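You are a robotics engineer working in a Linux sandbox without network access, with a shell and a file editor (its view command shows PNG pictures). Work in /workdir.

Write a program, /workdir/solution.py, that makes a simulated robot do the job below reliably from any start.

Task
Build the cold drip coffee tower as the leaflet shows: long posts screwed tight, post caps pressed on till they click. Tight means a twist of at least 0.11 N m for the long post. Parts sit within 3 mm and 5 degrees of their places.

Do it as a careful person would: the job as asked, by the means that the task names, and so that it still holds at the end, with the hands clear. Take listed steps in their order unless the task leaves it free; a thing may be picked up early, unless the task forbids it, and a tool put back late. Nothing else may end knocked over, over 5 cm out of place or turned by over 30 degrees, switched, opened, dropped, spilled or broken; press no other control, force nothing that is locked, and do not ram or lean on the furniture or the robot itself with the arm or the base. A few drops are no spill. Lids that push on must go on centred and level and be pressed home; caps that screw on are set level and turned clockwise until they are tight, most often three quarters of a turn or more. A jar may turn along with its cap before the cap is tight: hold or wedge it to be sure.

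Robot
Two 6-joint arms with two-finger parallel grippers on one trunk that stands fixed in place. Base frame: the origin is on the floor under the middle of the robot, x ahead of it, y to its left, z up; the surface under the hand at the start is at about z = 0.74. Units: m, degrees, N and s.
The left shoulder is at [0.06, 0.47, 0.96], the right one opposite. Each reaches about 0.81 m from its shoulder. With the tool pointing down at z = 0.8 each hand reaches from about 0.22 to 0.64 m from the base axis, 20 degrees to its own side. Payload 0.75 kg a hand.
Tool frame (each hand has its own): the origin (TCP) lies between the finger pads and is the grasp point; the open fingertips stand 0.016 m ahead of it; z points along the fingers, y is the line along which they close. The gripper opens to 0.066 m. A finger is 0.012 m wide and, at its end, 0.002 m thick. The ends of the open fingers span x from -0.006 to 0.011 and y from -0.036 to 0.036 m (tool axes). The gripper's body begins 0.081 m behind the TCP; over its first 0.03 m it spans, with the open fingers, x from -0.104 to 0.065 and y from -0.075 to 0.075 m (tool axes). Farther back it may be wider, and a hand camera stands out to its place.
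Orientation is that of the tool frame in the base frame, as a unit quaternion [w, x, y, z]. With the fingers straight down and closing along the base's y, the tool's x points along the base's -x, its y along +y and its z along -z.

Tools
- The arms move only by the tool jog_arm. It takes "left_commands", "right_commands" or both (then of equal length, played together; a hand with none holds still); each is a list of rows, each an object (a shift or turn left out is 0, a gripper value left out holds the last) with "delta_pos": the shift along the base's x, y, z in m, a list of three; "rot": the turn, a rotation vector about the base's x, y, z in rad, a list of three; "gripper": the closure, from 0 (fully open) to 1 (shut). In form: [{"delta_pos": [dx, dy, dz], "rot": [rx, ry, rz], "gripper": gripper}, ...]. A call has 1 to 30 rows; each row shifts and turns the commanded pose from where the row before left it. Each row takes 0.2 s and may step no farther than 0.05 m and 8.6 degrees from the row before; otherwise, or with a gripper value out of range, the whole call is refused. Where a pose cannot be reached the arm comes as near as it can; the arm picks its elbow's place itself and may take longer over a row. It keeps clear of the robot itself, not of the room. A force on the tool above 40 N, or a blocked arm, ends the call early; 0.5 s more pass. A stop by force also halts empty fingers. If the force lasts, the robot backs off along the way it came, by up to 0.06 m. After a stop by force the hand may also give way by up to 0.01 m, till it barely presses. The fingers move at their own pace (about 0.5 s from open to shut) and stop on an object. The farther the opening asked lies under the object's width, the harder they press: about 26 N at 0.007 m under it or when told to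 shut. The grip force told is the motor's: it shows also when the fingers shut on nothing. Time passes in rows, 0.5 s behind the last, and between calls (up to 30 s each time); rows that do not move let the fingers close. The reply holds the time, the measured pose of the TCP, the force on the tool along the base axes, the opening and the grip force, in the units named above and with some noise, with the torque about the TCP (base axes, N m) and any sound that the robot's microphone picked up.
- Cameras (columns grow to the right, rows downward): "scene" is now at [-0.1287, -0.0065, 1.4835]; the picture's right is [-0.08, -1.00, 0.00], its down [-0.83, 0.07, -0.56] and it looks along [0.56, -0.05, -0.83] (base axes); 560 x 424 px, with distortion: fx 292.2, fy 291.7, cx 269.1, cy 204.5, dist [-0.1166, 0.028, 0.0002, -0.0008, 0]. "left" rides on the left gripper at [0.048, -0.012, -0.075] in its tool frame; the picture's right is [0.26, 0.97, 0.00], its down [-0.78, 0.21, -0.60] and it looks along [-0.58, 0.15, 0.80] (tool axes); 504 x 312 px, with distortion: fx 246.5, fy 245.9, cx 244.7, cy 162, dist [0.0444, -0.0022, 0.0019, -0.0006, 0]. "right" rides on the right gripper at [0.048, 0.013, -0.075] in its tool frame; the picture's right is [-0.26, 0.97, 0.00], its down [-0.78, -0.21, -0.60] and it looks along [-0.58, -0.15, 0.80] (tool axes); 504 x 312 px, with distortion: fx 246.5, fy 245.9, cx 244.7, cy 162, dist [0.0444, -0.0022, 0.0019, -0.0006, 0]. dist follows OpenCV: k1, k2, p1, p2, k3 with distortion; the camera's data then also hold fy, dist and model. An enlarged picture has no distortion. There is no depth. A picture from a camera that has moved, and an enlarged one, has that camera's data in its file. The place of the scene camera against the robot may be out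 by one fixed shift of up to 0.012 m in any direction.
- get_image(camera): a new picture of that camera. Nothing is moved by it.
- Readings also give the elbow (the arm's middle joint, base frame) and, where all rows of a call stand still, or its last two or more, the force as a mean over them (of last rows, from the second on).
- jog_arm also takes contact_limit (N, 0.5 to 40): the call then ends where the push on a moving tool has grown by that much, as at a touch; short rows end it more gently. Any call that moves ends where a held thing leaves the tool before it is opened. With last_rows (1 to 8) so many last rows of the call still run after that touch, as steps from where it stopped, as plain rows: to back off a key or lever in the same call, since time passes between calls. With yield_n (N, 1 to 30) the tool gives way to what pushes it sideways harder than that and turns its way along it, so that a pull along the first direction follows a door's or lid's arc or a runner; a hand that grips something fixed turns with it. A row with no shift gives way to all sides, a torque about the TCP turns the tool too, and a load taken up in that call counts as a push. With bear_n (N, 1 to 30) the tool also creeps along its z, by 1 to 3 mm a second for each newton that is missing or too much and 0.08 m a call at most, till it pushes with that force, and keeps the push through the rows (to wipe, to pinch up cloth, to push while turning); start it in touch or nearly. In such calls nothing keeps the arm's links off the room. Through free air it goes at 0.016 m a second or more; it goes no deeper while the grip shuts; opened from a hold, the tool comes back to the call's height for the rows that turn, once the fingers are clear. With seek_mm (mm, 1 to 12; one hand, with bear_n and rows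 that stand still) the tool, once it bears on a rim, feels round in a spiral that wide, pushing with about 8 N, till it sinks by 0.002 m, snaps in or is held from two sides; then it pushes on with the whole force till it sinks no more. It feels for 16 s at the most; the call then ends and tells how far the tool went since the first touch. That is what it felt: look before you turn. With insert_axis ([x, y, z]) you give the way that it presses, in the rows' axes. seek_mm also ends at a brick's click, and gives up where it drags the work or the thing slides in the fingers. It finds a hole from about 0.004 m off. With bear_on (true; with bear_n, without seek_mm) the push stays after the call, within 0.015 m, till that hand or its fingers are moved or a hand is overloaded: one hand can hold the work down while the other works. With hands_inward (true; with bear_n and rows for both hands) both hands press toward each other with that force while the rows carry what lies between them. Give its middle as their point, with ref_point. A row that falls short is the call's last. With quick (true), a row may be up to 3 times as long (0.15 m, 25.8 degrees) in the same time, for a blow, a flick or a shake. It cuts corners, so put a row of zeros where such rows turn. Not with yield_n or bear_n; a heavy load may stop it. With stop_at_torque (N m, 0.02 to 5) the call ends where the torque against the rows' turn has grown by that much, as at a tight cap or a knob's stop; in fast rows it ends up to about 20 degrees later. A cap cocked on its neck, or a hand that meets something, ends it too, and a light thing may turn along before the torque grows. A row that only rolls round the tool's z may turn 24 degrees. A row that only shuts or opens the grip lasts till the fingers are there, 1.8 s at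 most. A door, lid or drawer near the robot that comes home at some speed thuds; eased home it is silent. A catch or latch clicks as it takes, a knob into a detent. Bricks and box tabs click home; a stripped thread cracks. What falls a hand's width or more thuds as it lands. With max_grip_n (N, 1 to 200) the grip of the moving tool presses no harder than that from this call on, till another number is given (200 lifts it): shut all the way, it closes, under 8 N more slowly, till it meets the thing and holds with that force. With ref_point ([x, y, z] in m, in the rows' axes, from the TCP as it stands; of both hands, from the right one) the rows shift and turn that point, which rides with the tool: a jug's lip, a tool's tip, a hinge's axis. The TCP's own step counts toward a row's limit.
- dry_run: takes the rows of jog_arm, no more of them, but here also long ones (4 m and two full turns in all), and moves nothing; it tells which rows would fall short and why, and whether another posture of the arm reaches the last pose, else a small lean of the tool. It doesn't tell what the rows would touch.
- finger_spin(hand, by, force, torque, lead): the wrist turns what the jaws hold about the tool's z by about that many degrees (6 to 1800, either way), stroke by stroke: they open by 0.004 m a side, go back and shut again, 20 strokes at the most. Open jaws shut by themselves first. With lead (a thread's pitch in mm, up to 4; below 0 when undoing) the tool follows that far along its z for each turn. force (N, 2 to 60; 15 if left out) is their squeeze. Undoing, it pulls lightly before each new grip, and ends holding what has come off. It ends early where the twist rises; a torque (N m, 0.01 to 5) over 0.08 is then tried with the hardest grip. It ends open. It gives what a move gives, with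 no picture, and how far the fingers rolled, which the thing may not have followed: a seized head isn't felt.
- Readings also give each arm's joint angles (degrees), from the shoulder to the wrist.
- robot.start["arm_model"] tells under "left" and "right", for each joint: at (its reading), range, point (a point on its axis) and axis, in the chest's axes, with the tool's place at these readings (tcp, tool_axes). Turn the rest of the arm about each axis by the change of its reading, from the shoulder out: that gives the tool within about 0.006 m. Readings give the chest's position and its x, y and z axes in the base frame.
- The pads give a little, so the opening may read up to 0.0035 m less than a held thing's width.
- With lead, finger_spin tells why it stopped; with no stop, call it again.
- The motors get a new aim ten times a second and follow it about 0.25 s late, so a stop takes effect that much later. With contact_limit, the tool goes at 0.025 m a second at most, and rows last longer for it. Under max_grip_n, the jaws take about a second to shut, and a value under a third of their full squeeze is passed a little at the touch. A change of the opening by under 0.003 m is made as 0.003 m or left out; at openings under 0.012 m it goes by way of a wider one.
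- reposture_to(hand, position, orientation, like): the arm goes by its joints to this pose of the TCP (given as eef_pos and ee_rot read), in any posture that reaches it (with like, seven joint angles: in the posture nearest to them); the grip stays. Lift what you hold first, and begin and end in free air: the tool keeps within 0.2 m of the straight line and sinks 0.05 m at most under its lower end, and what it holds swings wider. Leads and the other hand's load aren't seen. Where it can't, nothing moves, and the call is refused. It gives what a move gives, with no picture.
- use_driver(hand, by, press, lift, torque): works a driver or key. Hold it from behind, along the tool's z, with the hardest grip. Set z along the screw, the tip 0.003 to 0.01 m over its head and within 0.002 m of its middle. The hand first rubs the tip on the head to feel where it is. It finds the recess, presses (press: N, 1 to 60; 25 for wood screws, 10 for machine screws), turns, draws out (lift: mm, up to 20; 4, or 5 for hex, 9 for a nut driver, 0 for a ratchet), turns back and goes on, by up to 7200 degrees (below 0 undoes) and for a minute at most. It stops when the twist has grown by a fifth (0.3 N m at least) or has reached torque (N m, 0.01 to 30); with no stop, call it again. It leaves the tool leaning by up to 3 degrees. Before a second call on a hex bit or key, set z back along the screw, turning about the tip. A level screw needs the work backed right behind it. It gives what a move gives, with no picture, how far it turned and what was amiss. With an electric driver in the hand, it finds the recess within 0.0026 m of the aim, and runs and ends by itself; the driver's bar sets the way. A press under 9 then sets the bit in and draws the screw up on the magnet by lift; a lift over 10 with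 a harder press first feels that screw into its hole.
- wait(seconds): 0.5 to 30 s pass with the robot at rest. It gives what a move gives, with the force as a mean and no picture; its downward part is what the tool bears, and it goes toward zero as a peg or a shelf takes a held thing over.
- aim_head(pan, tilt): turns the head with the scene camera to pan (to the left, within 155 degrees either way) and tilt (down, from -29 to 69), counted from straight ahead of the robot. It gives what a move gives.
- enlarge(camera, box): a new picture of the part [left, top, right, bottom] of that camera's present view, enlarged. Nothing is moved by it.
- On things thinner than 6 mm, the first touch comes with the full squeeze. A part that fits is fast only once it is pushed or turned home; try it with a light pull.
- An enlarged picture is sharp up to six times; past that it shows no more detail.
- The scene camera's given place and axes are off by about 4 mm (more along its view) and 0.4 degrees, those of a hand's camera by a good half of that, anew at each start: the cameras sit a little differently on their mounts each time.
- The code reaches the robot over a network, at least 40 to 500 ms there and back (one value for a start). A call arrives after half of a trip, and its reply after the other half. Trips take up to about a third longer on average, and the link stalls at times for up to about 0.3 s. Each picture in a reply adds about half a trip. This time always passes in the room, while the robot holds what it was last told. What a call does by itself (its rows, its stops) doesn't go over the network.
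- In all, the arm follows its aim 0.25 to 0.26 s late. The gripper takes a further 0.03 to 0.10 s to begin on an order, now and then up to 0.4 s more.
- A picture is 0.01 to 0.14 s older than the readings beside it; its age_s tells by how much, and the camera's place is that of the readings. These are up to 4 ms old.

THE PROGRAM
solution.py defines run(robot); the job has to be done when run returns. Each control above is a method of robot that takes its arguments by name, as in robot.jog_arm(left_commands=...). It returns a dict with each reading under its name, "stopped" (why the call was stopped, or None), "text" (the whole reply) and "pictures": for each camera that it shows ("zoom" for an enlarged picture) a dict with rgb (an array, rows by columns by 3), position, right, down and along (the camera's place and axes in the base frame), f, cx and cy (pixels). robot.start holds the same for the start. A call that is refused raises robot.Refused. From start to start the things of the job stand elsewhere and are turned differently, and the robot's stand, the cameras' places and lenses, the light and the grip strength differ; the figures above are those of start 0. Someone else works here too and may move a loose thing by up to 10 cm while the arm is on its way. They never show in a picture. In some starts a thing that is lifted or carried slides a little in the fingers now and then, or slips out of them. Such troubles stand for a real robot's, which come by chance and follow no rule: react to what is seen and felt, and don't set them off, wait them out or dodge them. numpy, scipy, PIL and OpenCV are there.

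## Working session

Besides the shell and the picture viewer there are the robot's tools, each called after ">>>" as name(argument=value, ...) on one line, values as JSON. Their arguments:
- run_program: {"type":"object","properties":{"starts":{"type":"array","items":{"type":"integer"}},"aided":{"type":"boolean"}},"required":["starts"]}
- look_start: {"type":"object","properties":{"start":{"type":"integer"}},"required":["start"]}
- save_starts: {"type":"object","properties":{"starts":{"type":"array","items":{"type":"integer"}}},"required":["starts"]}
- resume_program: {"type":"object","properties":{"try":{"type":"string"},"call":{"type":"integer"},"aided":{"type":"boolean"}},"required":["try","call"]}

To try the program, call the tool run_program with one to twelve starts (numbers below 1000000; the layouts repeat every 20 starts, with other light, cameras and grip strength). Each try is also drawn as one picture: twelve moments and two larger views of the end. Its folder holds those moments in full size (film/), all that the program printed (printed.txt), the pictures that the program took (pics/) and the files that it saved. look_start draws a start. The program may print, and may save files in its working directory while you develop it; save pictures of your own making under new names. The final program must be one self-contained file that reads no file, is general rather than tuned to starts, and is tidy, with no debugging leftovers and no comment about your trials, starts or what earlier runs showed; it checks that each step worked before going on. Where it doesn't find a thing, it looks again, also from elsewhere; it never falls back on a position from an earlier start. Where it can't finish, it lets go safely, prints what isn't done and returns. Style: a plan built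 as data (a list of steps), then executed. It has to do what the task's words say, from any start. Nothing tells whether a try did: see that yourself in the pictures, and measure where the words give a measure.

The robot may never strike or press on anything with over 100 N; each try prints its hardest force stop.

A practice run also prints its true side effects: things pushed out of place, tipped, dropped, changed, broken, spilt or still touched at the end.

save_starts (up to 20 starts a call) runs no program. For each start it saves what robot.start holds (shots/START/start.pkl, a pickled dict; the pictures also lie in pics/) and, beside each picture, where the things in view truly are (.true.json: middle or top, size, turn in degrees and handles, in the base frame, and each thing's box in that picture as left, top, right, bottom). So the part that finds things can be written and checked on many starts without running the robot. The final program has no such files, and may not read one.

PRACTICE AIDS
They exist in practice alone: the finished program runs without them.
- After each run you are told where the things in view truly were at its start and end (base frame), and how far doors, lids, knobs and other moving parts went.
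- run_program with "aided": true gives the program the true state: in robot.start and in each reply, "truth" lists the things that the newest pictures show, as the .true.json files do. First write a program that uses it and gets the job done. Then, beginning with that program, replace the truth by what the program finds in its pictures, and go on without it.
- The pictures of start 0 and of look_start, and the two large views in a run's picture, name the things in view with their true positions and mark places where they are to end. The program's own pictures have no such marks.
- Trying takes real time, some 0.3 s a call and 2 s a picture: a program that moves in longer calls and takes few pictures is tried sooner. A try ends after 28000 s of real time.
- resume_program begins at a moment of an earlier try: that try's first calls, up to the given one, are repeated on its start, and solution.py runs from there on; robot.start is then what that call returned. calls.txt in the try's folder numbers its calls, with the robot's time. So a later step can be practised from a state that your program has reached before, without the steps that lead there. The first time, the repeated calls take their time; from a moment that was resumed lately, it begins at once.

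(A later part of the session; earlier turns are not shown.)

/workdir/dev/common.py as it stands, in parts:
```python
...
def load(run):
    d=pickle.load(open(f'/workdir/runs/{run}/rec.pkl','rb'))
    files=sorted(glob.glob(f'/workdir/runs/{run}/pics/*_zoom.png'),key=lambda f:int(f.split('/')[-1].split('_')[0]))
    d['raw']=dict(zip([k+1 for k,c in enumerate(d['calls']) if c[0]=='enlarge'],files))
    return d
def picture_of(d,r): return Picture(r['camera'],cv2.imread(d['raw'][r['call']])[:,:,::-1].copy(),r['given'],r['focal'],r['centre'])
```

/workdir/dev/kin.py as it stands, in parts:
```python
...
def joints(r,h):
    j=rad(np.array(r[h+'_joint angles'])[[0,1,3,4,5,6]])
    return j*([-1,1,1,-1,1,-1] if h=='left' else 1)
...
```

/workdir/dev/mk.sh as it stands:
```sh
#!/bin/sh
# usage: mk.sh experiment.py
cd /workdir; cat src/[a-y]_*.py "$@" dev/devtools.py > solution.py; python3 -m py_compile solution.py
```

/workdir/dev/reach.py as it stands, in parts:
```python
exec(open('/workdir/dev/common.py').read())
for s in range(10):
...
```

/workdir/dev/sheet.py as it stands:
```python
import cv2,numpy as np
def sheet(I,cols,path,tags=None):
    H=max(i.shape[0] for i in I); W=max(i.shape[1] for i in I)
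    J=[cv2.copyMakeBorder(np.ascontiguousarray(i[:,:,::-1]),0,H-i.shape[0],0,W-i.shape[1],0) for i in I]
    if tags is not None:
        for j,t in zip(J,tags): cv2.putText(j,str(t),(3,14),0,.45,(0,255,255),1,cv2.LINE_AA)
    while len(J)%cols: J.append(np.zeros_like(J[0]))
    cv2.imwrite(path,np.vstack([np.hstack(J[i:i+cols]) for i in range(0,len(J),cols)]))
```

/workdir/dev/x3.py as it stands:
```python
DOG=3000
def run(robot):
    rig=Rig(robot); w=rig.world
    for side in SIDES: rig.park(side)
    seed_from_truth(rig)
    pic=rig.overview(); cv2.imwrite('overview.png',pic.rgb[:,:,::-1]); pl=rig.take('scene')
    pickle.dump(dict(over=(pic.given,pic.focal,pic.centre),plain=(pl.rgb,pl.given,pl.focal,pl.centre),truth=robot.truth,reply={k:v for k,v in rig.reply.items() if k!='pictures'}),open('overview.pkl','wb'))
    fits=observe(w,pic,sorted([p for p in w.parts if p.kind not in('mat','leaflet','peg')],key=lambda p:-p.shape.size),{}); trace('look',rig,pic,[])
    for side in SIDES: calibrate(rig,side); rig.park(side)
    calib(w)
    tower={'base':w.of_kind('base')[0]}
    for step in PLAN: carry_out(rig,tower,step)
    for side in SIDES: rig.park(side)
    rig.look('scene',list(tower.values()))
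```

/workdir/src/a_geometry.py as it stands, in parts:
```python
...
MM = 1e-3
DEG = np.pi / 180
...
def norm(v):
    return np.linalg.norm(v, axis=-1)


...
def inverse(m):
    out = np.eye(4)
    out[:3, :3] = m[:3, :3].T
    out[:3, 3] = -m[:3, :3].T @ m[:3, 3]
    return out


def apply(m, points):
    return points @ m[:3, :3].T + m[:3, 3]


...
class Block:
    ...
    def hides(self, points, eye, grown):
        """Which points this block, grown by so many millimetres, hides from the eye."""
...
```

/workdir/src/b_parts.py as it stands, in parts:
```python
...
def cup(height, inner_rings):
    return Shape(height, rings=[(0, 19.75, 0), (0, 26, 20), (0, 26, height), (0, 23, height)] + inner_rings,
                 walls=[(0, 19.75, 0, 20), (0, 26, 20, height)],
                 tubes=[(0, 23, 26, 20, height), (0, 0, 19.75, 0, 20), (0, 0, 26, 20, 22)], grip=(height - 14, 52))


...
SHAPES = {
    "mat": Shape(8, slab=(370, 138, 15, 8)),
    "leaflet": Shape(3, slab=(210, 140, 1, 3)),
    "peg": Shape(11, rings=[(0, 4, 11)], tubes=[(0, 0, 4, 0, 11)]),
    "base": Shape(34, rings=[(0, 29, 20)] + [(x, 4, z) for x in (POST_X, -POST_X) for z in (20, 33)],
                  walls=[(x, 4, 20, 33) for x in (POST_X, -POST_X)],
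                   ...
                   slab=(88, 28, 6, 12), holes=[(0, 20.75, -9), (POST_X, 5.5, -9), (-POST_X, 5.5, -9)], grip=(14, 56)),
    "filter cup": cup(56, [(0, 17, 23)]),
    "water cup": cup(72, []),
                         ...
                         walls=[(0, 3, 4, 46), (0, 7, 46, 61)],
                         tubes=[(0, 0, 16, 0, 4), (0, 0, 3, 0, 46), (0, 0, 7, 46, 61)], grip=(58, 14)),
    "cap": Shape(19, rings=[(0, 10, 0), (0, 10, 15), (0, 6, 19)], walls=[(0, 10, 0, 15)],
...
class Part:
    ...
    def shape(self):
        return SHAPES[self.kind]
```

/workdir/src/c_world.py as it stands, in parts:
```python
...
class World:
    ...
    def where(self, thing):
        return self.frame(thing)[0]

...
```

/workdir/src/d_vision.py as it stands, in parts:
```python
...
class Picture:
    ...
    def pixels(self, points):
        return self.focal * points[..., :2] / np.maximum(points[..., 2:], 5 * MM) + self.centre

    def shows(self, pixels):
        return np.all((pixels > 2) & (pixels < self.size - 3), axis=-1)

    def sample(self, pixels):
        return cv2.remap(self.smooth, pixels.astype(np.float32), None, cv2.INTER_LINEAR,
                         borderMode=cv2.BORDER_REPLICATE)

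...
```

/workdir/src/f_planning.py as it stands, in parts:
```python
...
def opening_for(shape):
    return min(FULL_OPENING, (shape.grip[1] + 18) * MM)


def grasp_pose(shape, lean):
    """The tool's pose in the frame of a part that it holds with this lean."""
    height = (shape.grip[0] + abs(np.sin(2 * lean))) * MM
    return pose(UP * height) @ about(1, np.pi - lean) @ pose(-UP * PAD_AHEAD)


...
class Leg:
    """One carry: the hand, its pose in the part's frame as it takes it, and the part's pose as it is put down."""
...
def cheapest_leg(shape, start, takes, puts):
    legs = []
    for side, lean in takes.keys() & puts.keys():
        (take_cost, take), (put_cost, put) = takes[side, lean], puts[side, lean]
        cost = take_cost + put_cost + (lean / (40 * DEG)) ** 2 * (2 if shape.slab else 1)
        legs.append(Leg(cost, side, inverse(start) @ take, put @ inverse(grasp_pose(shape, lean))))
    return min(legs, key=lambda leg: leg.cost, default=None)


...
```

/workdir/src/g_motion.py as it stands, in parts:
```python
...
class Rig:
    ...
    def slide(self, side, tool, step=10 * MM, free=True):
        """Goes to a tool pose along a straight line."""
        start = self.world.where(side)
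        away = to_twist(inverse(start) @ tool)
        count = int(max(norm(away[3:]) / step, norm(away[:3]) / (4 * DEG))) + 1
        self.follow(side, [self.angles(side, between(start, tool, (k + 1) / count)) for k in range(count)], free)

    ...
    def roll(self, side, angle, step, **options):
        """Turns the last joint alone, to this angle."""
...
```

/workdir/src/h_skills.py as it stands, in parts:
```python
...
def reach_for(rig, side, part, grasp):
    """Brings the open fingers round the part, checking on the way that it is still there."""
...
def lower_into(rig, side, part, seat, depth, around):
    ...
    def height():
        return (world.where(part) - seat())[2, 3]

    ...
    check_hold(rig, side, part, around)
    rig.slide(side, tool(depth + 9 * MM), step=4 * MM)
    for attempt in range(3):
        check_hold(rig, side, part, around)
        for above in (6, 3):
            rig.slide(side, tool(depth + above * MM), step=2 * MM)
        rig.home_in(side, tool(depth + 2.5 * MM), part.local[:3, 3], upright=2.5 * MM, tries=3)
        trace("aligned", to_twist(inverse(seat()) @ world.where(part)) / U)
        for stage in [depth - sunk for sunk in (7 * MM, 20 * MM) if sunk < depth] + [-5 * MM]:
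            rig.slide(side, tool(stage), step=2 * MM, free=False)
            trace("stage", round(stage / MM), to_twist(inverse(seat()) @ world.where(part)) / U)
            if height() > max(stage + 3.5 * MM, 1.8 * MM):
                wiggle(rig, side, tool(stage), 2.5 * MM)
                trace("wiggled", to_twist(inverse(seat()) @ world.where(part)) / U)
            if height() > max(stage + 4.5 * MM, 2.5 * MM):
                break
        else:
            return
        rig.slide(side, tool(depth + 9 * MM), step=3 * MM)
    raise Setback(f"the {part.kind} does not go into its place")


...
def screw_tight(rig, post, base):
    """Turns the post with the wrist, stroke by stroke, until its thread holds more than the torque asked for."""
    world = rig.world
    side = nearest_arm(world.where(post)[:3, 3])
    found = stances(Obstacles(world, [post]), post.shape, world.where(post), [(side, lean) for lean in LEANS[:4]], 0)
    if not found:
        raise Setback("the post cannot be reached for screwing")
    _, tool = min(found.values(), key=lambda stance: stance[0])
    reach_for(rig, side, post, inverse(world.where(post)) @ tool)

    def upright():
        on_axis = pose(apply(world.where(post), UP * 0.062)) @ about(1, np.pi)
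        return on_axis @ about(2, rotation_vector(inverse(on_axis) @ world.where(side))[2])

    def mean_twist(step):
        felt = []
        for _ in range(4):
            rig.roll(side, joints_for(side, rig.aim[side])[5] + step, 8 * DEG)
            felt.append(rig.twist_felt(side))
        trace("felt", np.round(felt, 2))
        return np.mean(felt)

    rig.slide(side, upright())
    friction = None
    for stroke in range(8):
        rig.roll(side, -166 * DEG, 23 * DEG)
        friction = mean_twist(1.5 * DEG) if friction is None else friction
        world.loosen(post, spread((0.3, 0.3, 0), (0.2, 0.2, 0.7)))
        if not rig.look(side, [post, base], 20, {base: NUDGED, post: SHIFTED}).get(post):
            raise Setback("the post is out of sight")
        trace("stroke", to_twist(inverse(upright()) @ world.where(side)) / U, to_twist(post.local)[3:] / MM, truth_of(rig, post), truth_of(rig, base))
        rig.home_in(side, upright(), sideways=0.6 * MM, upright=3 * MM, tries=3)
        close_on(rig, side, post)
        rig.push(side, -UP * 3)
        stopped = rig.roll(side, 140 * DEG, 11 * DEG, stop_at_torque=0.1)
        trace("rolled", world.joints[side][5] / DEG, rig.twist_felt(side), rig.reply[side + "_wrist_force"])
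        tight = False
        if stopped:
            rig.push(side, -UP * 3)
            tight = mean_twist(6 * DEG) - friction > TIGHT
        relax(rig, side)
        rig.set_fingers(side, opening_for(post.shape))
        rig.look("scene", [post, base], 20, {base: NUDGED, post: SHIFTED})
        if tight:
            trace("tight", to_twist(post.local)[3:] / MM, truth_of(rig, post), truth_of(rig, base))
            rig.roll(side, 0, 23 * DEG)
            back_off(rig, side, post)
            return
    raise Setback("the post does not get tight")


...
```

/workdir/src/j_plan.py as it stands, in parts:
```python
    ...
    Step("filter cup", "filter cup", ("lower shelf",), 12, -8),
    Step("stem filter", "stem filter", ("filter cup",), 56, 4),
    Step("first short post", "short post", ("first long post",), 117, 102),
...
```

View /workdir/pics/a.png

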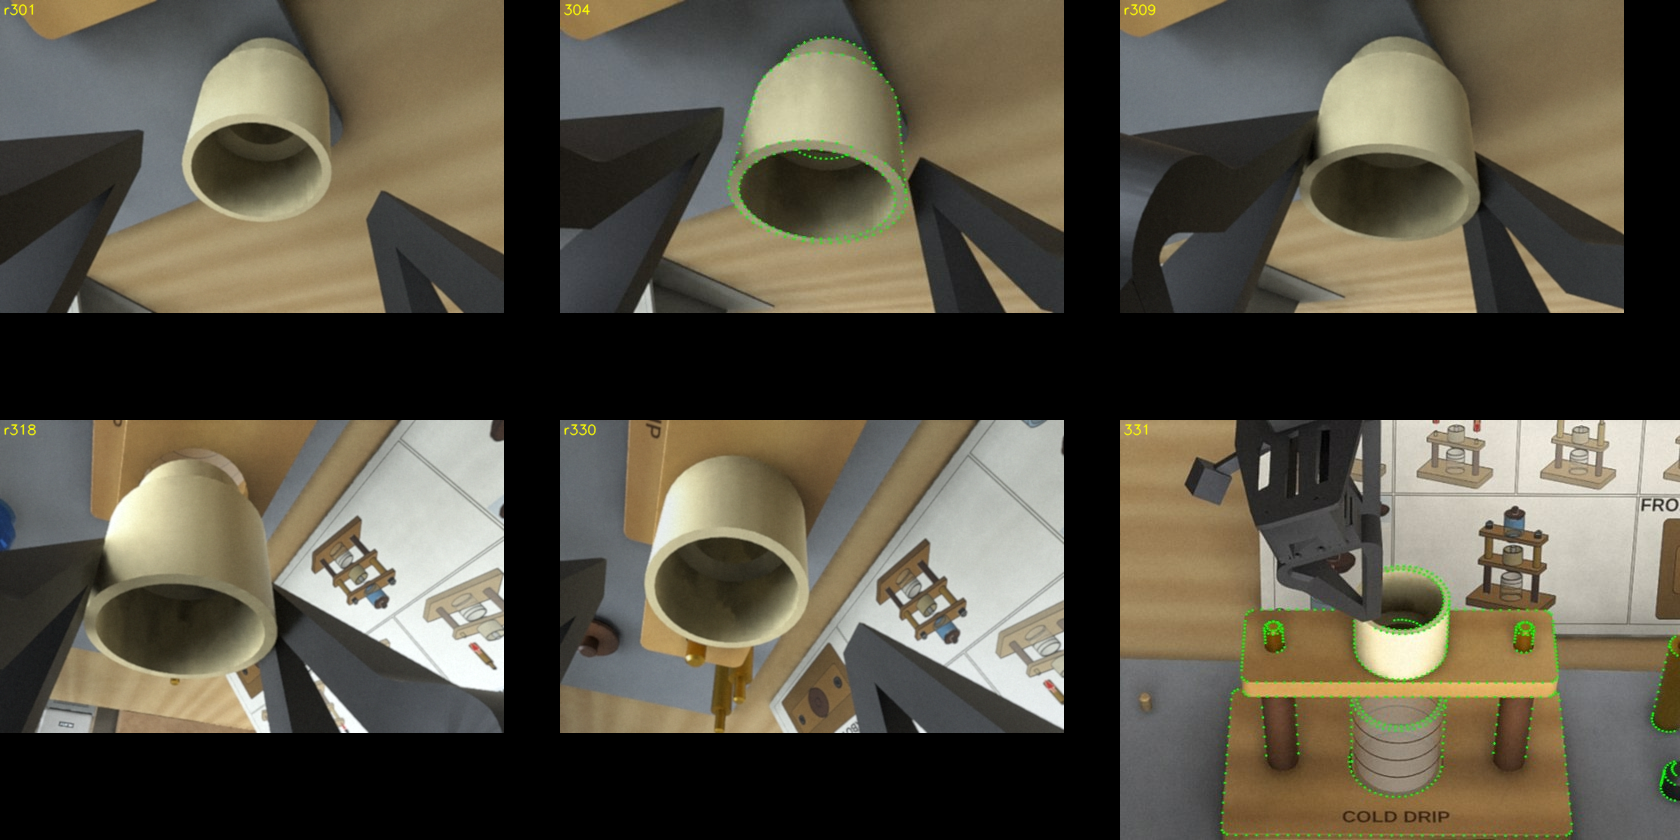

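```bash
cd /workdir; cat > dev/rings.py <<'E'
exec(open('/workdir/dev/common.py').read())
import copy
kind=sys.argv[1]; runs=sys.argv[2:]
S=copy.deepcopy(SHAPES[kind])
if 'cup' in kind: S.tubes=[S.tubes[0]]
R=np.arange(1,32,.25); Z=np.arange(-3,S.height+4,.25)
if kind=='base': Z=np.arange(8,38,.25)
acc=np.zeros((len(Z),len(R))); cnt=acc.copy(); n=0
a=np.arange(48)*2*np.pi/48
rr,zz,aa=np.meshgrid(R,Z,a)
P=np.stack([rr*np.cos(aa),rr*np.sin(aa),zz],-1).reshape(-1,3)*MM
Tn=np.stack([-np.sin(aa),np.cos(aa),0*aa],-1).reshape(-1,3)
for run in runs:
    d=load(run)
    for r in d['rec']:
        for i,W,sup,c,good in r['fits']:
            if not good or r['parts'][i][0]!=kind or r['call'] not in d['raw'] or sup<.8 or c<45: continue
            if r['focal']/W[2,3]*MM<1.7 or r['call']<16: continue
            if n>=45: break
            pic=picture_of(d,r); eye=inverse(W)[:3,3]
            vis=~S.hides(P,eye,grown=-1.2)
            px=pic.pixels(apply(W,P)); t=pic.pixels(apply(W,P+1e-4*Tn))-px; t/=norm(t)[:,None]+1e-9; nr=t@[[0,1],[-1,0]]
            vis&=pic.shows(px)
            sh=(len(Z)*len(R),48,2)
            g=norm(pic.sample((px+.7*nr).reshape(sh))-pic.sample((px-.7*nr).reshape(sh))).reshape(-1)
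            g=np.minimum(g,25)*vis
            acc+=g.reshape(len(Z),len(R),48).sum(-1); cnt+=vis.reshape(len(Z),len(R),48).sum(-1); n+=1
m=acc/(cnt+30); print(kind,n)
from scipy.ndimage import maximum_filter
pk=np.argwhere((m==maximum_filter(m,9))&(m>.3*m.max()))
print([(float(R[j]),float(Z[i]),round(m[i,j],1)) for i,j in sorted(pk,key=lambda p:-m[p[0],p[1]])[:14]])
im=cv2.resize((np.clip(m/m.max(),0,1)**.8*255).astype(np.uint8)[::-1],None,fx=3,fy=3,interpolation=cv2.INTER_NEAREST); im=cv2.cvtColor(im,cv2.COLOR_GRAY2BGR)
for x,r,z in S.rings:
    if x==0: cv2.circle(im,(int((r-R[0])*12+1),int((Z[-1]-z)*12+1)),4,(0,0,255),1)
cv2.imwrite('/workdir/pics/ring_%s.png'%kind.replace(' ','_'),im)
E
for k in "filter cup" "lid" "stem filter" "base" "water cup"; do python3 dev/rings.py "$k" 011_start{1,5,0,3,4,7} 010_start{0,2} ; done; python3 - <<'E'
import cv2,numpy as np
I=[cv2.imread('/workdir/pics/ring_%s.png'%k) for k in ('filter_cup','water_cup','stem_filter','lid','base')]
H=max(i.shape[0] for i in I); cv2.imwrite('/workdir/pics/a.png',np.hstack([np.pad(i,((H-i.shape[0],0),(0,6),(0,0))) for i in I]))
E
```

```text
filter cup 22
[(3.0, 4.75, np.float64(21.0)), (26.0, 56.0, np.float64(20.2)), (23.0, 56.0, np.float64(19.7)), (26.25, 20.25, np.float64(18.7)), (16.5, 8.25, np.float64(13.4)), (18.0, -2.75, np.float64(13.2)), (23.25, 23.5, np.float64(13.1)), (20.0, 1.25, np.float64(12.7)), (22.5, 51.75, np.float64(11.8)), (22.5, 50.25, np.float64(11.8)), (16.75, 20.5, np.float64(11.4)), (24.5, 10.25, np.float64(11.4)), (26.5, 30.75, np.float64(11.2)), (14.75, 22.75, np.float64(11.0))]
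lid 3
[(9.0, 25.5, np.float64(13.9)), (27.0, 10.75, np.float64(12.2)), (7.0, 27.75, np.float64(11.9)), (7.5, 22.0, np.float64(11.5)), (26.0, 7.75, np.float64(10.7)), (25.25, 5.5, np.float64(10.3)), (28.25, 14.5, np.float64(9.6)), (8.25, 12.25, np.float64(9.4)), (28.5, -1.5, np.float64(8.3)), (28.0, -3.0, np.float64(8.2)), (30.25, 6.0, np.float64(7.3)), (9.0, 19.25, np.float64(6.0)), (31.75, 27.75, np.float64(5.7)), (10.75, 19.0, np.float64(5.6))]
base 16
[(29.0, 19.5, np.float64(21.5)), (29.25, 15.0, np.float64(13.6)), (27.25, 15.0, np.float64(12.9)), (25.5, 20.25, np.float64(11.5)), (21.5, 31.0, np.float64(9.9)), (15.5, 34.25, np.float64(6.7))]Traceback (most recent call last):
  File "/workdir/dev/rings.py", line 25, in <module>
    g=norm(pic.sample((px+.7*nr).reshape(sh))-pic.sample((px-.7*nr).reshape(sh))).reshape(-1)
           ~~~~~~~~~~^^^^^^^^^^^^^^^^^^^^^^^^
  File "/workdir/src/d_vision.py", line 31, in sample
    return cv2.remap(self.smooth, pixels.astype(np.float32), None, cv2.INTER_LINEAR,
           ~~~~~~~~~^^^^^^^^^^^^^^^^^^^^^^^^^^^^^^^^^^^^^^^^^^^^^^^^^^^^^^^^^^^^^^^^
                     borderMode=cv2.BORDER_REPLICATE)
                     ^^^^^^^^^^^^^^^^^^^^^^^^^^^^^^^^
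cv2.error: OpenCV(4.12.0) /io/opencv/modules/imgproc/src/imgwarp.cpp:1713: error: (-215:Assertion failed) dst.cols < SHRT_MAX && dst.rows < SHRT_MAX && src.cols < SHRT_MAX && src.rows < SHRT_MAX in function 'remap'

Traceback (most recent call last):
  File "/workdir/dev/rings.py", line 25, in <module>
    g=norm(pic.sample((px+.7*nr).reshape(sh))-pic.sample((px-.7*nr).reshape(sh))).reshape(-1)
           ~~~~~~~~~~^^^^^^^^^^^^^^^^^^^^^^^^
  File "/workdir/src/d_vision.py", line 31, in sample
    return cv2.remap(self.smooth, pixels.astype(np.float32), None, cv2.INTER_LINEAR,
           ~~~~~~~~~^^^^^^^^^^^^^^^^^^^^^^^^^^^^^^^^^^^^^^^^^^^^^^^^^^^^^^^^^^^^^^^^
cv2.error: OpenCV(4.12.0) /io/opencv/modules/imgproc/src/imgwarp.cpp:1713: error: (-215:Assertion failed) dst.cols < SHRT_MAX && dst.rows < SHRT_MAX && src.cols < SHRT_MAX && src.rows < SHRT_MAX in function 'remap'

[ WARN:0@0.011] global loadsave.cpp:275 findDecoder imread_('/workdir/pics/ring_water_cup.png'): can't open/read file: check file path/integrity
[ WARN:0@0.011] global loadsave.cpp:275 findDecoder imread_('/workdir/pics/ring_stem_filter.png'): can't open/read file: check file path/integrity
Traceback (most recent call last):
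  File "<stdin>", line 3, in <module>
  File "<stdin>", line 3, in <genexpr>
AttributeError: 'NoneType' object has no attribute 'shape'
```

View /workdir/pics/a.png

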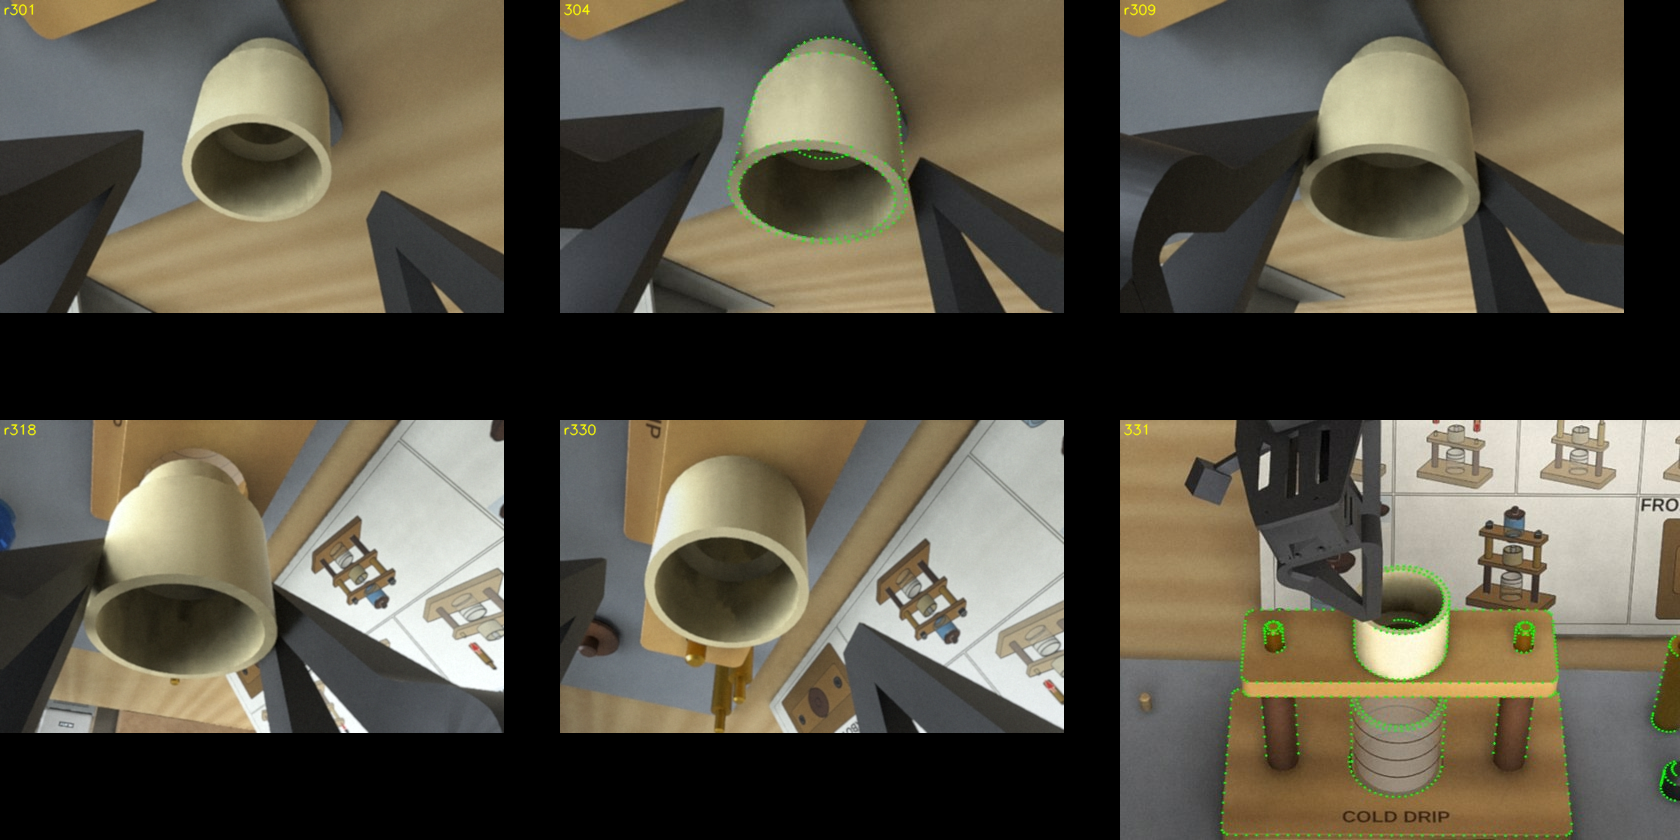

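```bash
cd /workdir; sed -i 's/sh=(len(Z)\*len(R),48,2)/sh=(len(Z),len(R)*48,2)/; s/round(m\[i,j\],1))/round(float(m[i,j]),1))/' dev/rings.py; cat > dev/rings.sh <<'E'
#!/bin/bash
# usage: rings.sh "kind1,kind2" runs...
IFS=, read -ra K <<< "$1"; shift
for k in "${K[@]}"; do python3 /workdir/dev/rings.py "$k" "$@"; done
python3 - "${K[@]}" <<'P'
import cv2,sys,numpy as np
I=[cv2.imread('/workdir/pics/ring_%s.png'%k.replace(' ','_')) for k in sys.argv[1:]]
H=max(i.shape[0] for i in I); cv2.imwrite('/workdir/pics/a.png',np.hstack([np.pad(i,((H-i.shape[0],0),(0,6),(0,0))) for i in I]))
P
E
bash dev/rings.sh "filter cup,water cup,stem filter,base" 011_start{1,5,0,3,4,7} 010_start{0,2}
```

```text
filter cup 22
[(3.0, 4.75, 21.0), (26.0, 56.0, 20.2), (23.0, 56.0, 19.7), (26.25, 20.25, 18.7), (16.5, 8.25, 13.4), (18.0, -2.75, 13.2), (23.25, 23.5, 13.1), (20.0, 1.25, 12.7), (22.5, 51.75, 11.8), (22.5, 50.25, 11.8), (16.75, 20.5, 11.4), (24.5, 10.25, 11.4), (26.5, 30.75, 11.2), (14.75, 22.75, 11.0)]
water cup 5
[(5.0, 8.0, 22.2), (5.0, 8.5, 22.2), (5.0, 8.75, 22.2), (5.0, 9.0, 22.2), (5.0, 9.25, 22.2), (5.0, 9.5, 22.2), (5.0, 9.75, 22.2), (5.0, 10.0, 22.2), (5.0, 10.25, 22.2), (5.0, 10.5, 22.2), (5.0, 10.75, 22.2), (5.0, 11.0, 22.2), (5.0, 11.25, 22.2), (1.0, 7.5, 22.2)]
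stem filter 2
[(14.25, 4.25, 16.8), (16.25, 4.0, 16.4), (6.0, 57.25, 14.6), (6.75, 59.75, 14.0), (2.75, 6.5, 12.6), (3.0, 9.5, 11.9), (11.75, 4.5, 11.1), (12.0, 11.75, 10.5), (10.75, 10.75, 10.2), (12.75, 16.75, 9.5), (6.25, 20.75, 9.4), (8.0, 15.5, 9.3), (7.25, 4.5, 9.3), (8.25, 18.5, 9.3)]
base 16
[(29.0, 19.5, 21.5), (29.25, 15.0, 13.6), (27.25, 15.0, 12.9), (25.5, 20.25, 11.5), (21.5, 31.0, 9.9), (15.5, 34.25, 6.7)]
```

View /workdir/pics/a.png

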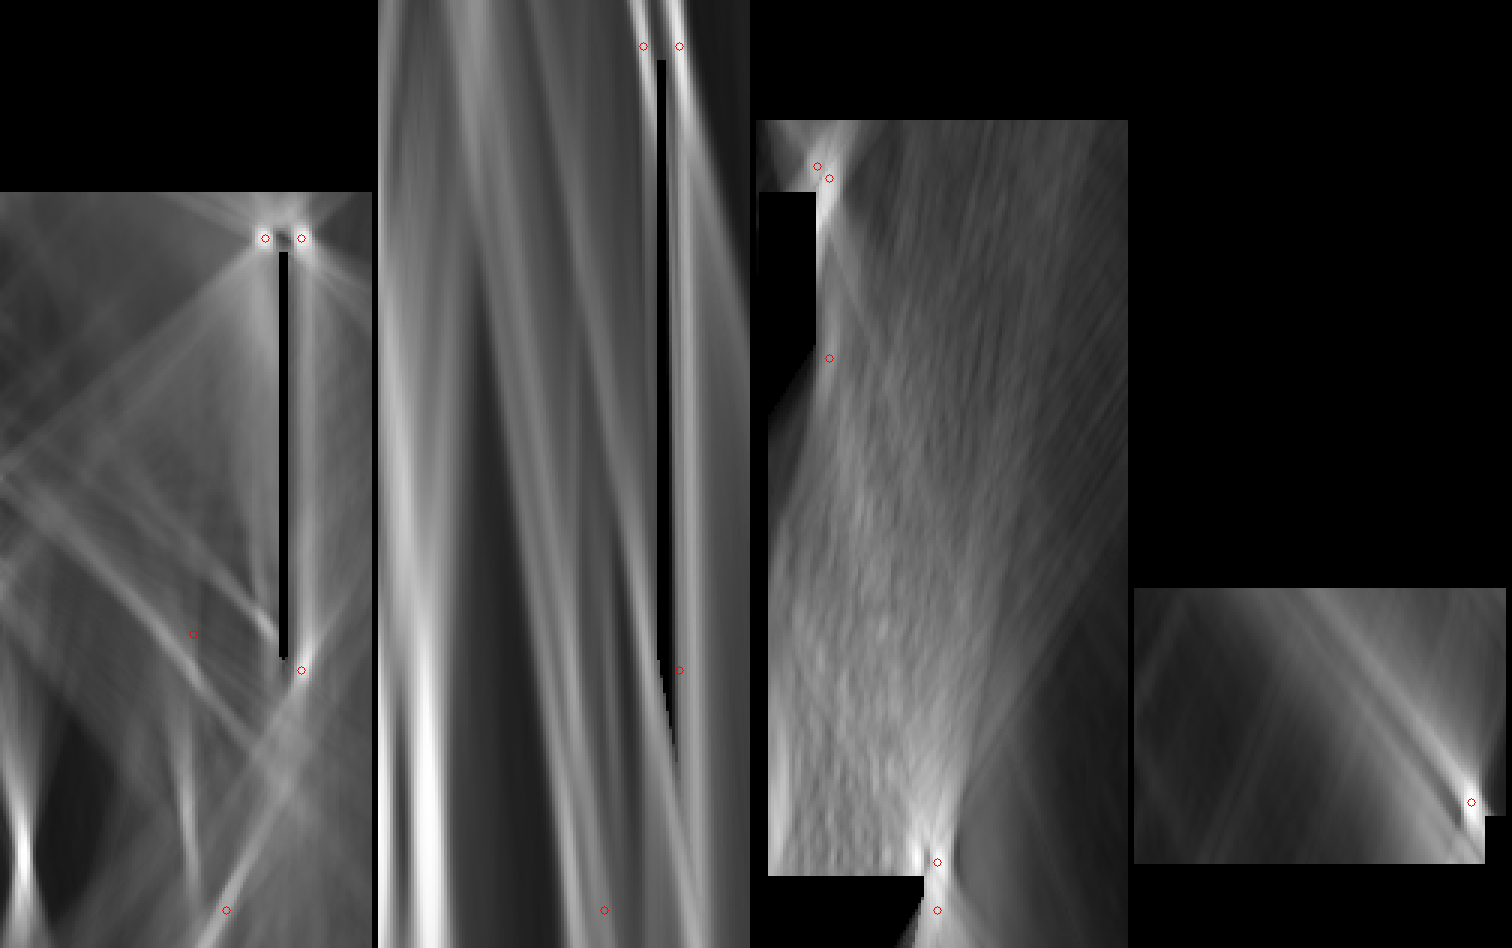

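```bash
cd /workdir; python3 - <<'E'
def sub(p,*pairs):
    s=open(p).read()
    for a,b in pairs:
        assert a in s,(p,a); s=s.replace(a,b)
    open(p,'w').write(s)
sub('src/f_planning.py',
('''        legs.append(Leg(cost, side, inverse(start) @ take, put @ inverse(grasp_pose(shape, lean))))''',
'''        legs.append(Leg(cost, side, inverse(start) @ take, put @ inverse(take) @ start))'''),
('''(shape.grip[1] + 18) * MM)''','''(shape.grip[1] + min(18, 0.8 * shape.grip[1])) * MM)'''))
sub('src/b_parts.py',
('''tubes=[(0, 23, 26, 20, height), (0, 0, 19.75, 0, 20), (0, 0, 26, 20, 22)], grip=(height - 14, 52))''',
'''tubes=[(0, 23, 26, 20, height), (0, 16.75, 26, 20, 21), (0, 16.75, 19.75, 0, 20), (0, 0, 19.75, 0, 4)],
                 grip=(height - 14, 52))'''),
('cup(56, [(0, 17, 23)])','cup(56, [(0, 16.75, 20.3)])'),
('grip=(58, 14)','grip=(61, 14)'))
sub('src/h_skills.py',
('''            if height() > max(stage + 4.5 * MM, 2.5 * MM):
                break''','''            if height() > (depth - 3 * MM if stage > 0 else 2.5 * MM):
                break'''),
('''            if height() > max(stage + 3.5 * MM, 1.8 * MM):''','''            if height() > (min(stage + 8 * MM, depth - 3 * MM) if stage > 0 else 1.8 * MM):'''),
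('''for sunk in (7 * MM, 20 * MM) if sunk < depth] + [-5 * MM]''','''for sunk in (8 * MM, 20 * MM, 40 * MM) if sunk < depth] + [-5 * MM]'''),
('''    reach_for(rig, side, post, inverse(world.where(post)) @ tool)
''','''    grasp = inverse(world.where(post)) @ tool
    reach_for(rig, side, post, grasp)
'''),
('''    rig.slide(side, upright())
    friction = None''','''    rig.slide(side, upright())
    first_roll, friction = world.joints[side][5], None'''),
('''            rig.roll(side, 0, 23 * DEG)
''','''            rig.roll(side, first_roll, 23 * DEG)
            rig.slide(side, world.where(post) @ grasp)
'''),
('''        for _ in range(4):
            rig.roll''','''        for _ in range(5):
            rig.roll'''),
('return np.mean(felt)','return np.mean(felt[1:])'),
('mean_twist(1.5 * DEG)','mean_twist(1.2 * DEG)'),
('140 * DEG, 11','135 * DEG, 11'))
sub('src/j_plan.py',('''("filter cup",), 56, 4)''','''("filter cup",), 56, 4.5)'''))
E
cat > dev/sub.py <<'E'
def sub(p,*pairs):
    p='/workdir/'+p; s=open(p).read()
    for a,b in pairs:
        assert a in s,(p,a); s=s.replace(a,b)
    open(p,'w').write(s)
E
sh dev/mk.sh dev/x3.py
```

```text
(no output)
```

>>> run_program(starts=[0,6,7,8], aided=true)

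```text
start 0: the program ran to its end; ended at 828 s after 456 calls; force stops 0; side effects: none; picture: runs/012_start0/film.png
truly, at the start (base frame, m): drip tower base middle [0.418, -0.008, 0.765], turned -91.0 degrees; small carafe middle [0.274, 0.172, 0.781], turned -13.0 degrees; short post middle [0.465, -0.179, 0.794], turned -91.0 degrees; tower shelf middle [0.406, 0.37, 0.753], turned 125.0 degrees; short post middle [0.464, -0.239, 0.794], turned -91.0 degrees; tower shelf middle [0.332, -0.369, 0.754], turned -39.0 degrees; filter cup middle [0.372, 0.233, 0.776], turned -91.0 degrees; stem filter middle [0.255, 0.281, 0.779], turned 75.0 degrees; water cup middle [0.39, -0.161, 0.784], turned -20.0 degrees; wooden lid middle [0.329, -0.251, 0.762], turned -91.0 degrees; long post middle [0.471, 0.161, 0.806], turned -91.0 degrees; post cap middle [0.506, -0.016, 0.757], turned 38.0 degrees; long post middle [0.472, 0.221, 0.806], turned -91.0 degrees; post cap middle [0.289, 0.1, 0.757], turned -165.0 degrees; grey drying mat middle [0.373, -0.007, 0.749], turned -91.0 degrees; coffee tower leaflet middle [0.634, 0.022, 0.873], turned -90.0 degrees
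truly, at the end (base frame, m): drip tower base middle [0.412, -0.008, 0.765], turned -93.0 degrees; small carafe middle [0.413, -0.008, 0.798], turned 26.0 degrees; short post middle [0.415, 0.062, 0.918], turned -111.0 degrees; tower shelf middle [0.412, -0.008, 0.948], turned -93.0 degrees; short post middle [0.409, -0.078, 0.918], turned -93.0 degrees; tower shelf middle [0.411, -0.008, 0.866], turned 87.0 degrees; filter cup middle [0.411, -0.008, 0.88], turned 162.0 degrees; stem filter middle [0.412, -0.009, 0.887], turned 12.0 degrees; water cup middle [0.39, -0.161, 0.784], turned -20.0 degrees; wooden lid middle [0.328, -0.251, 0.762], turned -91.0 degrees; long post middle [0.409, -0.077, 0.829], turned -168.0 degrees; post cap middle [0.506, -0.016, 0.757], turned 38.0 degrees; long post middle [0.415, 0.062, 0.829], turned -121.0 degrees; post cap middle [0.289, 0.1, 0.757], turned -165.0 degrees; grey drying mat middle [0.373, -0.007, 0.749], turned -91.0 degrees; coffee tower leaflet middle [0.634, 0.022, 0.873], turned -90.0 degrees
ck (most recent call last):
  File "solution.py", line 1591, in run
    try: _run(Spy(robot))
         ~~~~^^^^^^^^^^^^
  File "solution.py", line 1521, in run
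    for step in PLAN: carry_out(rig,tower,step)
                      ~~~~~~~~~^^^^^^^^^^^^^^^^
  File "solution.py", line 1486, in carry_out
    legs = [(plan_leg(world, part, goal, depth + 20 * MM, LEANS), part) for part in loose]
             ~~~~~~~~^^^^^^^^^^^^^^^^^^^^^^^^^^^^^^^^^^^^^^^^^^^
  File "solution.py", line 958, in plan_leg
    raise Setback(f"no way to carry the {part.kind}")
<run_path>.Setback: no way to carry the cap

start 6: the program ran to its end; ended at 372 s after 251 calls; force stops 0; side effects: none; picture: runs/012_start6/film.png
truly, at the start (base frame, m): drip tower base middle [0.421, -0.185, 0.765], turned -89.0 degrees; small carafe middle [0.283, -0.015, 0.781], turned -53.0 degrees; short post middle [0.472, -0.354, 0.794], turned -89.0 degrees; tower shelf middle [0.395, 0.181, 0.754], turned -14.0 degrees; short post middle [0.473, -0.414, 0.794], turned -89.0 degrees; tower shelf middle [0.443, -0.523, 0.754], turned -25.0 degrees; filter cup middle [0.387, 0.037, 0.776], turned 61.0 degrees; stem filter middle [0.312, -0.092, 0.779], turned 71.0 degrees; water cup middle [0.265, -0.414, 0.784], turned 133.0 degrees; wooden lid middle [0.402, -0.364, 0.762], turned -152.0 degrees; long post middle [0.469, -0.014, 0.806], turned -89.0 degrees; post cap middle [0.264, -0.278, 0.757], turned -135.0 degrees; long post middle [0.468, 0.046, 0.806], turned -89.0 degrees; post cap middle [0.295, -0.193, 0.757], turned -69.0 degrees; grey drying mat middle [0.376, -0.185, 0.749], turned -89.0 degrees; coffee tower leaflet middle [0.638, -0.198, 0.873], turned -89.0 degrees
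truly, at the end (base frame, m): drip tower base middle [0.406, -0.189, 0.765], turned -91.0 degrees; small carafe middle [0.406, -0.187, 0.798], turned -77.0 degrees; short post middle [0.472, -0.354, 0.794], turned -89.0 degrees; tower shelf middle [0.395, 0.181, 0.754], turned -14.0 degrees; short post middle [0.473, -0.414, 0.794], turned -89.0 degrees; tower shelf middle [0.443, -0.523, 0.754], turned -25.0 degrees; filter cup middle [0.387, 0.037, 0.776], turned 61.0 degrees; stem filter middle [0.312, -0.092, 0.779], turned 71.0 degrees; water cup middle [0.265, -0.415, 0.784], turned 133.0 degrees; wooden lid middle [0.401, -0.364, 0.762], turned -152.0 degrees; long post middle [0.404, -0.259, 0.829], turned -92.0 degrees; post cap middle [0.264, -0.279, 0.757], turned -135.0 degrees; long post middle [0.407, -0.119, 0.829], turned -137.0 degrees; post cap middle [0.295, -0.193, 0.757], turned -69.0 degrees; grey drying mat middle [0.375, -0.185, 0.749], turned -89.0 degrees; coffee tower leaflet middle [0.638, -0.198, 0.873], turned -89.0 degrees
    for step in PLAN: carry_out(rig,tower,step)
                      ~~~~~~~~~^^^^^^^^^^^^^^^^
  File "solution.py", line 1486, in carry_out
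    legs = [(plan_leg(world, part, goal, depth + 20 * MM, LEANS), part) for part in loose]
             ~~~~~~~~^^^^^^^^^^^^^^^^^^^^^^^^^^^^^^^^^^^^^^^^^^^
  File "solution.py", line 945, in plan_leg
    spots, room = free_spots(world, obstacles, shape)
                  ~~~~~~~~~~^^^^^^^^^^^^^^^^^^^^^^^^^
  File "solution.py", line 925, in free_spots
    mat = world.of_kind("mat")[0]
          ~~~~~~~~~~~~~~~~~~~~^^^
IndexError: list index out of range

start 7: the program ran to its end; ended at 127 s after 83 calls; force stops 0; side effects: none; picture: runs/012_start7/film.png
truly, at the start (base frame, m): drip tower base middle [0.504, -0.121, 0.765], turned 87.0 degrees; small carafe middle [0.374, -0.133, 0.781], turned -3.0 degrees; short post middle [0.571, -0.267, 0.794], turned -91.0 degrees; tower shelf middle [0.572, 0.284, 0.752], turned -178.0 degrees; short post middle [0.57, -0.327, 0.794], turned -91.0 degrees; tower shelf middle [0.539, -0.469, 0.754], turned 21.0 degrees; filter cup middle [0.514, 0.144, 0.776], turned 115.0 degrees; stem filter middle [0.422, 0.138, 0.779], turned 94.0 degrees; water cup middle [0.353, -0.408, 0.784], turned 92.0 degrees; wooden lid middle [0.462, -0.353, 0.762], turned -3.0 degrees; long post middle [0.578, 0.072, 0.806], turned -91.0 degrees; post cap middle [0.406, 0.057, 0.757], turned 103.0 degrees; long post middle [0.58, 0.132, 0.806], turned -91.0 degrees; post cap middle [0.344, -0.05, 0.757], turned 60.0 degrees; grey drying mat middle [0.48, -0.095, 0.749], turned -91.0 degrees
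truly, at the end (base frame, m): drip tower base middle [0.505, -0.122, 0.765], turned 87.0 degrees; small carafe middle [0.374, -0.133, 0.781], turned -3.0 degrees; short post middle [0.571, -0.267, 0.794], turned -91.0 degrees; tower shelf middle [0.572, 0.284, 0.752], turned -178.0 degrees; short post middle [0.57, -0.327, 0.794], turned -91.0 degrees; tower shelf middle [0.539, -0.469, 0.754], turned 21.0 degrees; filter cup middle [0.514, 0.144, 0.776], turned 115.0 degrees; stem filter middle [0.422, 0.138, 0.779], turned 94.0 degrees; water cup middle [0.353, -0.408, 0.784], turned 92.0 degrees; wooden lid middle [0.462, -0.353, 0.762], turned -3.0 degrees; long post middle [0.578, 0.072, 0.806], turned -91.0 degrees; post cap middle [0.406, 0.057, 0.757], turned 103.0 degrees; long post middle [0.509, -0.052, 0.832], turned -103.0 degrees; post cap middle [0.344, -0.05, 0.757], turned 60.0 degrees; grey drying mat middle [0.48, -0.096, 0.749], turned -91.0 degrees; coffee tower leaflet middle [0.745, -0.135, 0.873], turned -88.0 degrees
rry_out
    step.finish(rig, part, tower["base"])
    ~~~~~~~~~~~^^^^^^^^^^^^^^^^^^^^^^^^^^
  File "solution.py", line 1367, in screw_tight
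    rig.slide(side, upright())
    ~~~~~~~~~^^^^^^^^^^^^^^^^^
  File "solution.py", line 1070, in slide
    self.follow(side, [self.angles(side, between(start, tool, (k + 1) / count)) for k in range(count)], free)
                       ~~~~~~~~~~~^^^^^^^^^^^^^^^^^^^^^^^^^^^^^^^^^^^^^^^^^^^^^
  File "solution.py", line 1056, in angles
    raise Setback(f"a pose is out of reach of the {side} arm")
<run_path>.Setback: a pose is out of reach of the right arm

start 8: the program ran to its end; ended at 650 s after 475 calls; force stops 0; side effects: tower tip0 is still touched; picture: runs/012_start8/film.png
truly, at the start (base frame, m): drip tower base middle [0.463, -0.013, 0.765], turned -93.0 degrees; small carafe middle [0.337, 0.216, 0.781], turned 105.0 degrees; short post middle [0.506, -0.185, 0.794], turned -93.0 degrees; tower shelf middle [0.499, 0.365, 0.753], turned 114.0 degrees; short post middle [0.503, -0.245, 0.794], turned -93.0 degrees; tower shelf middle [0.417, -0.362, 0.754], turned 173.0 degrees; filter cup middle [0.428, 0.194, 0.776], turned -106.0 degrees; stem filter middle [0.361, 0.094, 0.779], turned -66.0 degrees; water cup middle [0.306, -0.086, 0.784], turned -52.0 degrees; wooden lid middle [0.356, -0.26, 0.762], turned 155.0 degrees; long post middle [0.521, 0.155, 0.806], turned -93.0 degrees; post cap middle [0.44, -0.171, 0.757], turned 74.0 degrees; long post middle [0.524, 0.215, 0.806], turned -93.0 degrees; post cap middle [0.373, 0.01, 0.757], turned 48.0 degrees; grey drying mat middle [0.418, -0.011, 0.749], turned -93.0 degrees; coffee tower leaflet middle [0.699, 0.008, 0.873], turned -94.0 degrees
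truly, at the end (base frame, m): drip tower base middle [0.458, -0.014, 0.765], turned -94.0 degrees; small carafe middle [0.459, -0.013, 0.798], turned 25.0 degrees; short post middle [0.464, 0.056, 0.918], turned -111.0 degrees; tower shelf middle [0.458, -0.014, 0.948], turned -94.0 degrees; short post middle [0.453, -0.084, 0.918], turned -79.0 degrees; tower shelf middle [0.458, -0.015, 0.866], turned 85.0 degrees; filter cup middle [0.457, -0.015, 0.88], turned -75.0 degrees; stem filter middle [0.457, -0.014, 0.887], turned -74.0 degrees; water cup middle [0.306, -0.086, 0.784], turned -52.0 degrees; wooden lid middle [0.356, -0.26, 0.762], turned 155.0 degrees; long post middle [0.464, 0.056, 0.829], turned -124.0 degrees; post cap middle [0.44, -0.172, 0.793], turned 74.0 degrees; long post middle [0.453, -0.084, 0.829], turned -94.0 degrees; post cap middle [0.373, 0.01, 0.757], turned 48.0 degrees; grey drying mat middle [0.418, -0.011, 0.749], turned -93.0 degrees; coffee tower leaflet middle [0.699, 0.008, 0.873], turned -94.0 degrees
~~~~~~~^^^^^^^^^^^^^^^^^^^^^^^^^^^^^^^^^^^^^^^^^^^^^^^^^^^^^^^^^^^^^^^^^^^^^^^^^^^^^^^^^^
  File "solution.py", line 1284, in lower_into
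    rig.travel(side, tool(depth + 20 * MM))
    ~~~~~~~~~~^^^^^^^^^^^^^^^^^^^^^^^^^^^^^
  File "solution.py", line 1061, in travel
    path = interpolate(side, plan_path(self.world, side, self.angles(side, tool)), 0.04, 7.5 * DEG)
                             ~~~~~~~~~^^^^^^^^^^^^^^^^^^^^^^^^^^^^^^^^^^^^^^^^^^^
  File "solution.py", line 894, in plan_path
    raise Setback(f"no clear way for the {side} arm")
<run_path>.Setback: no clear way for the right arm
```

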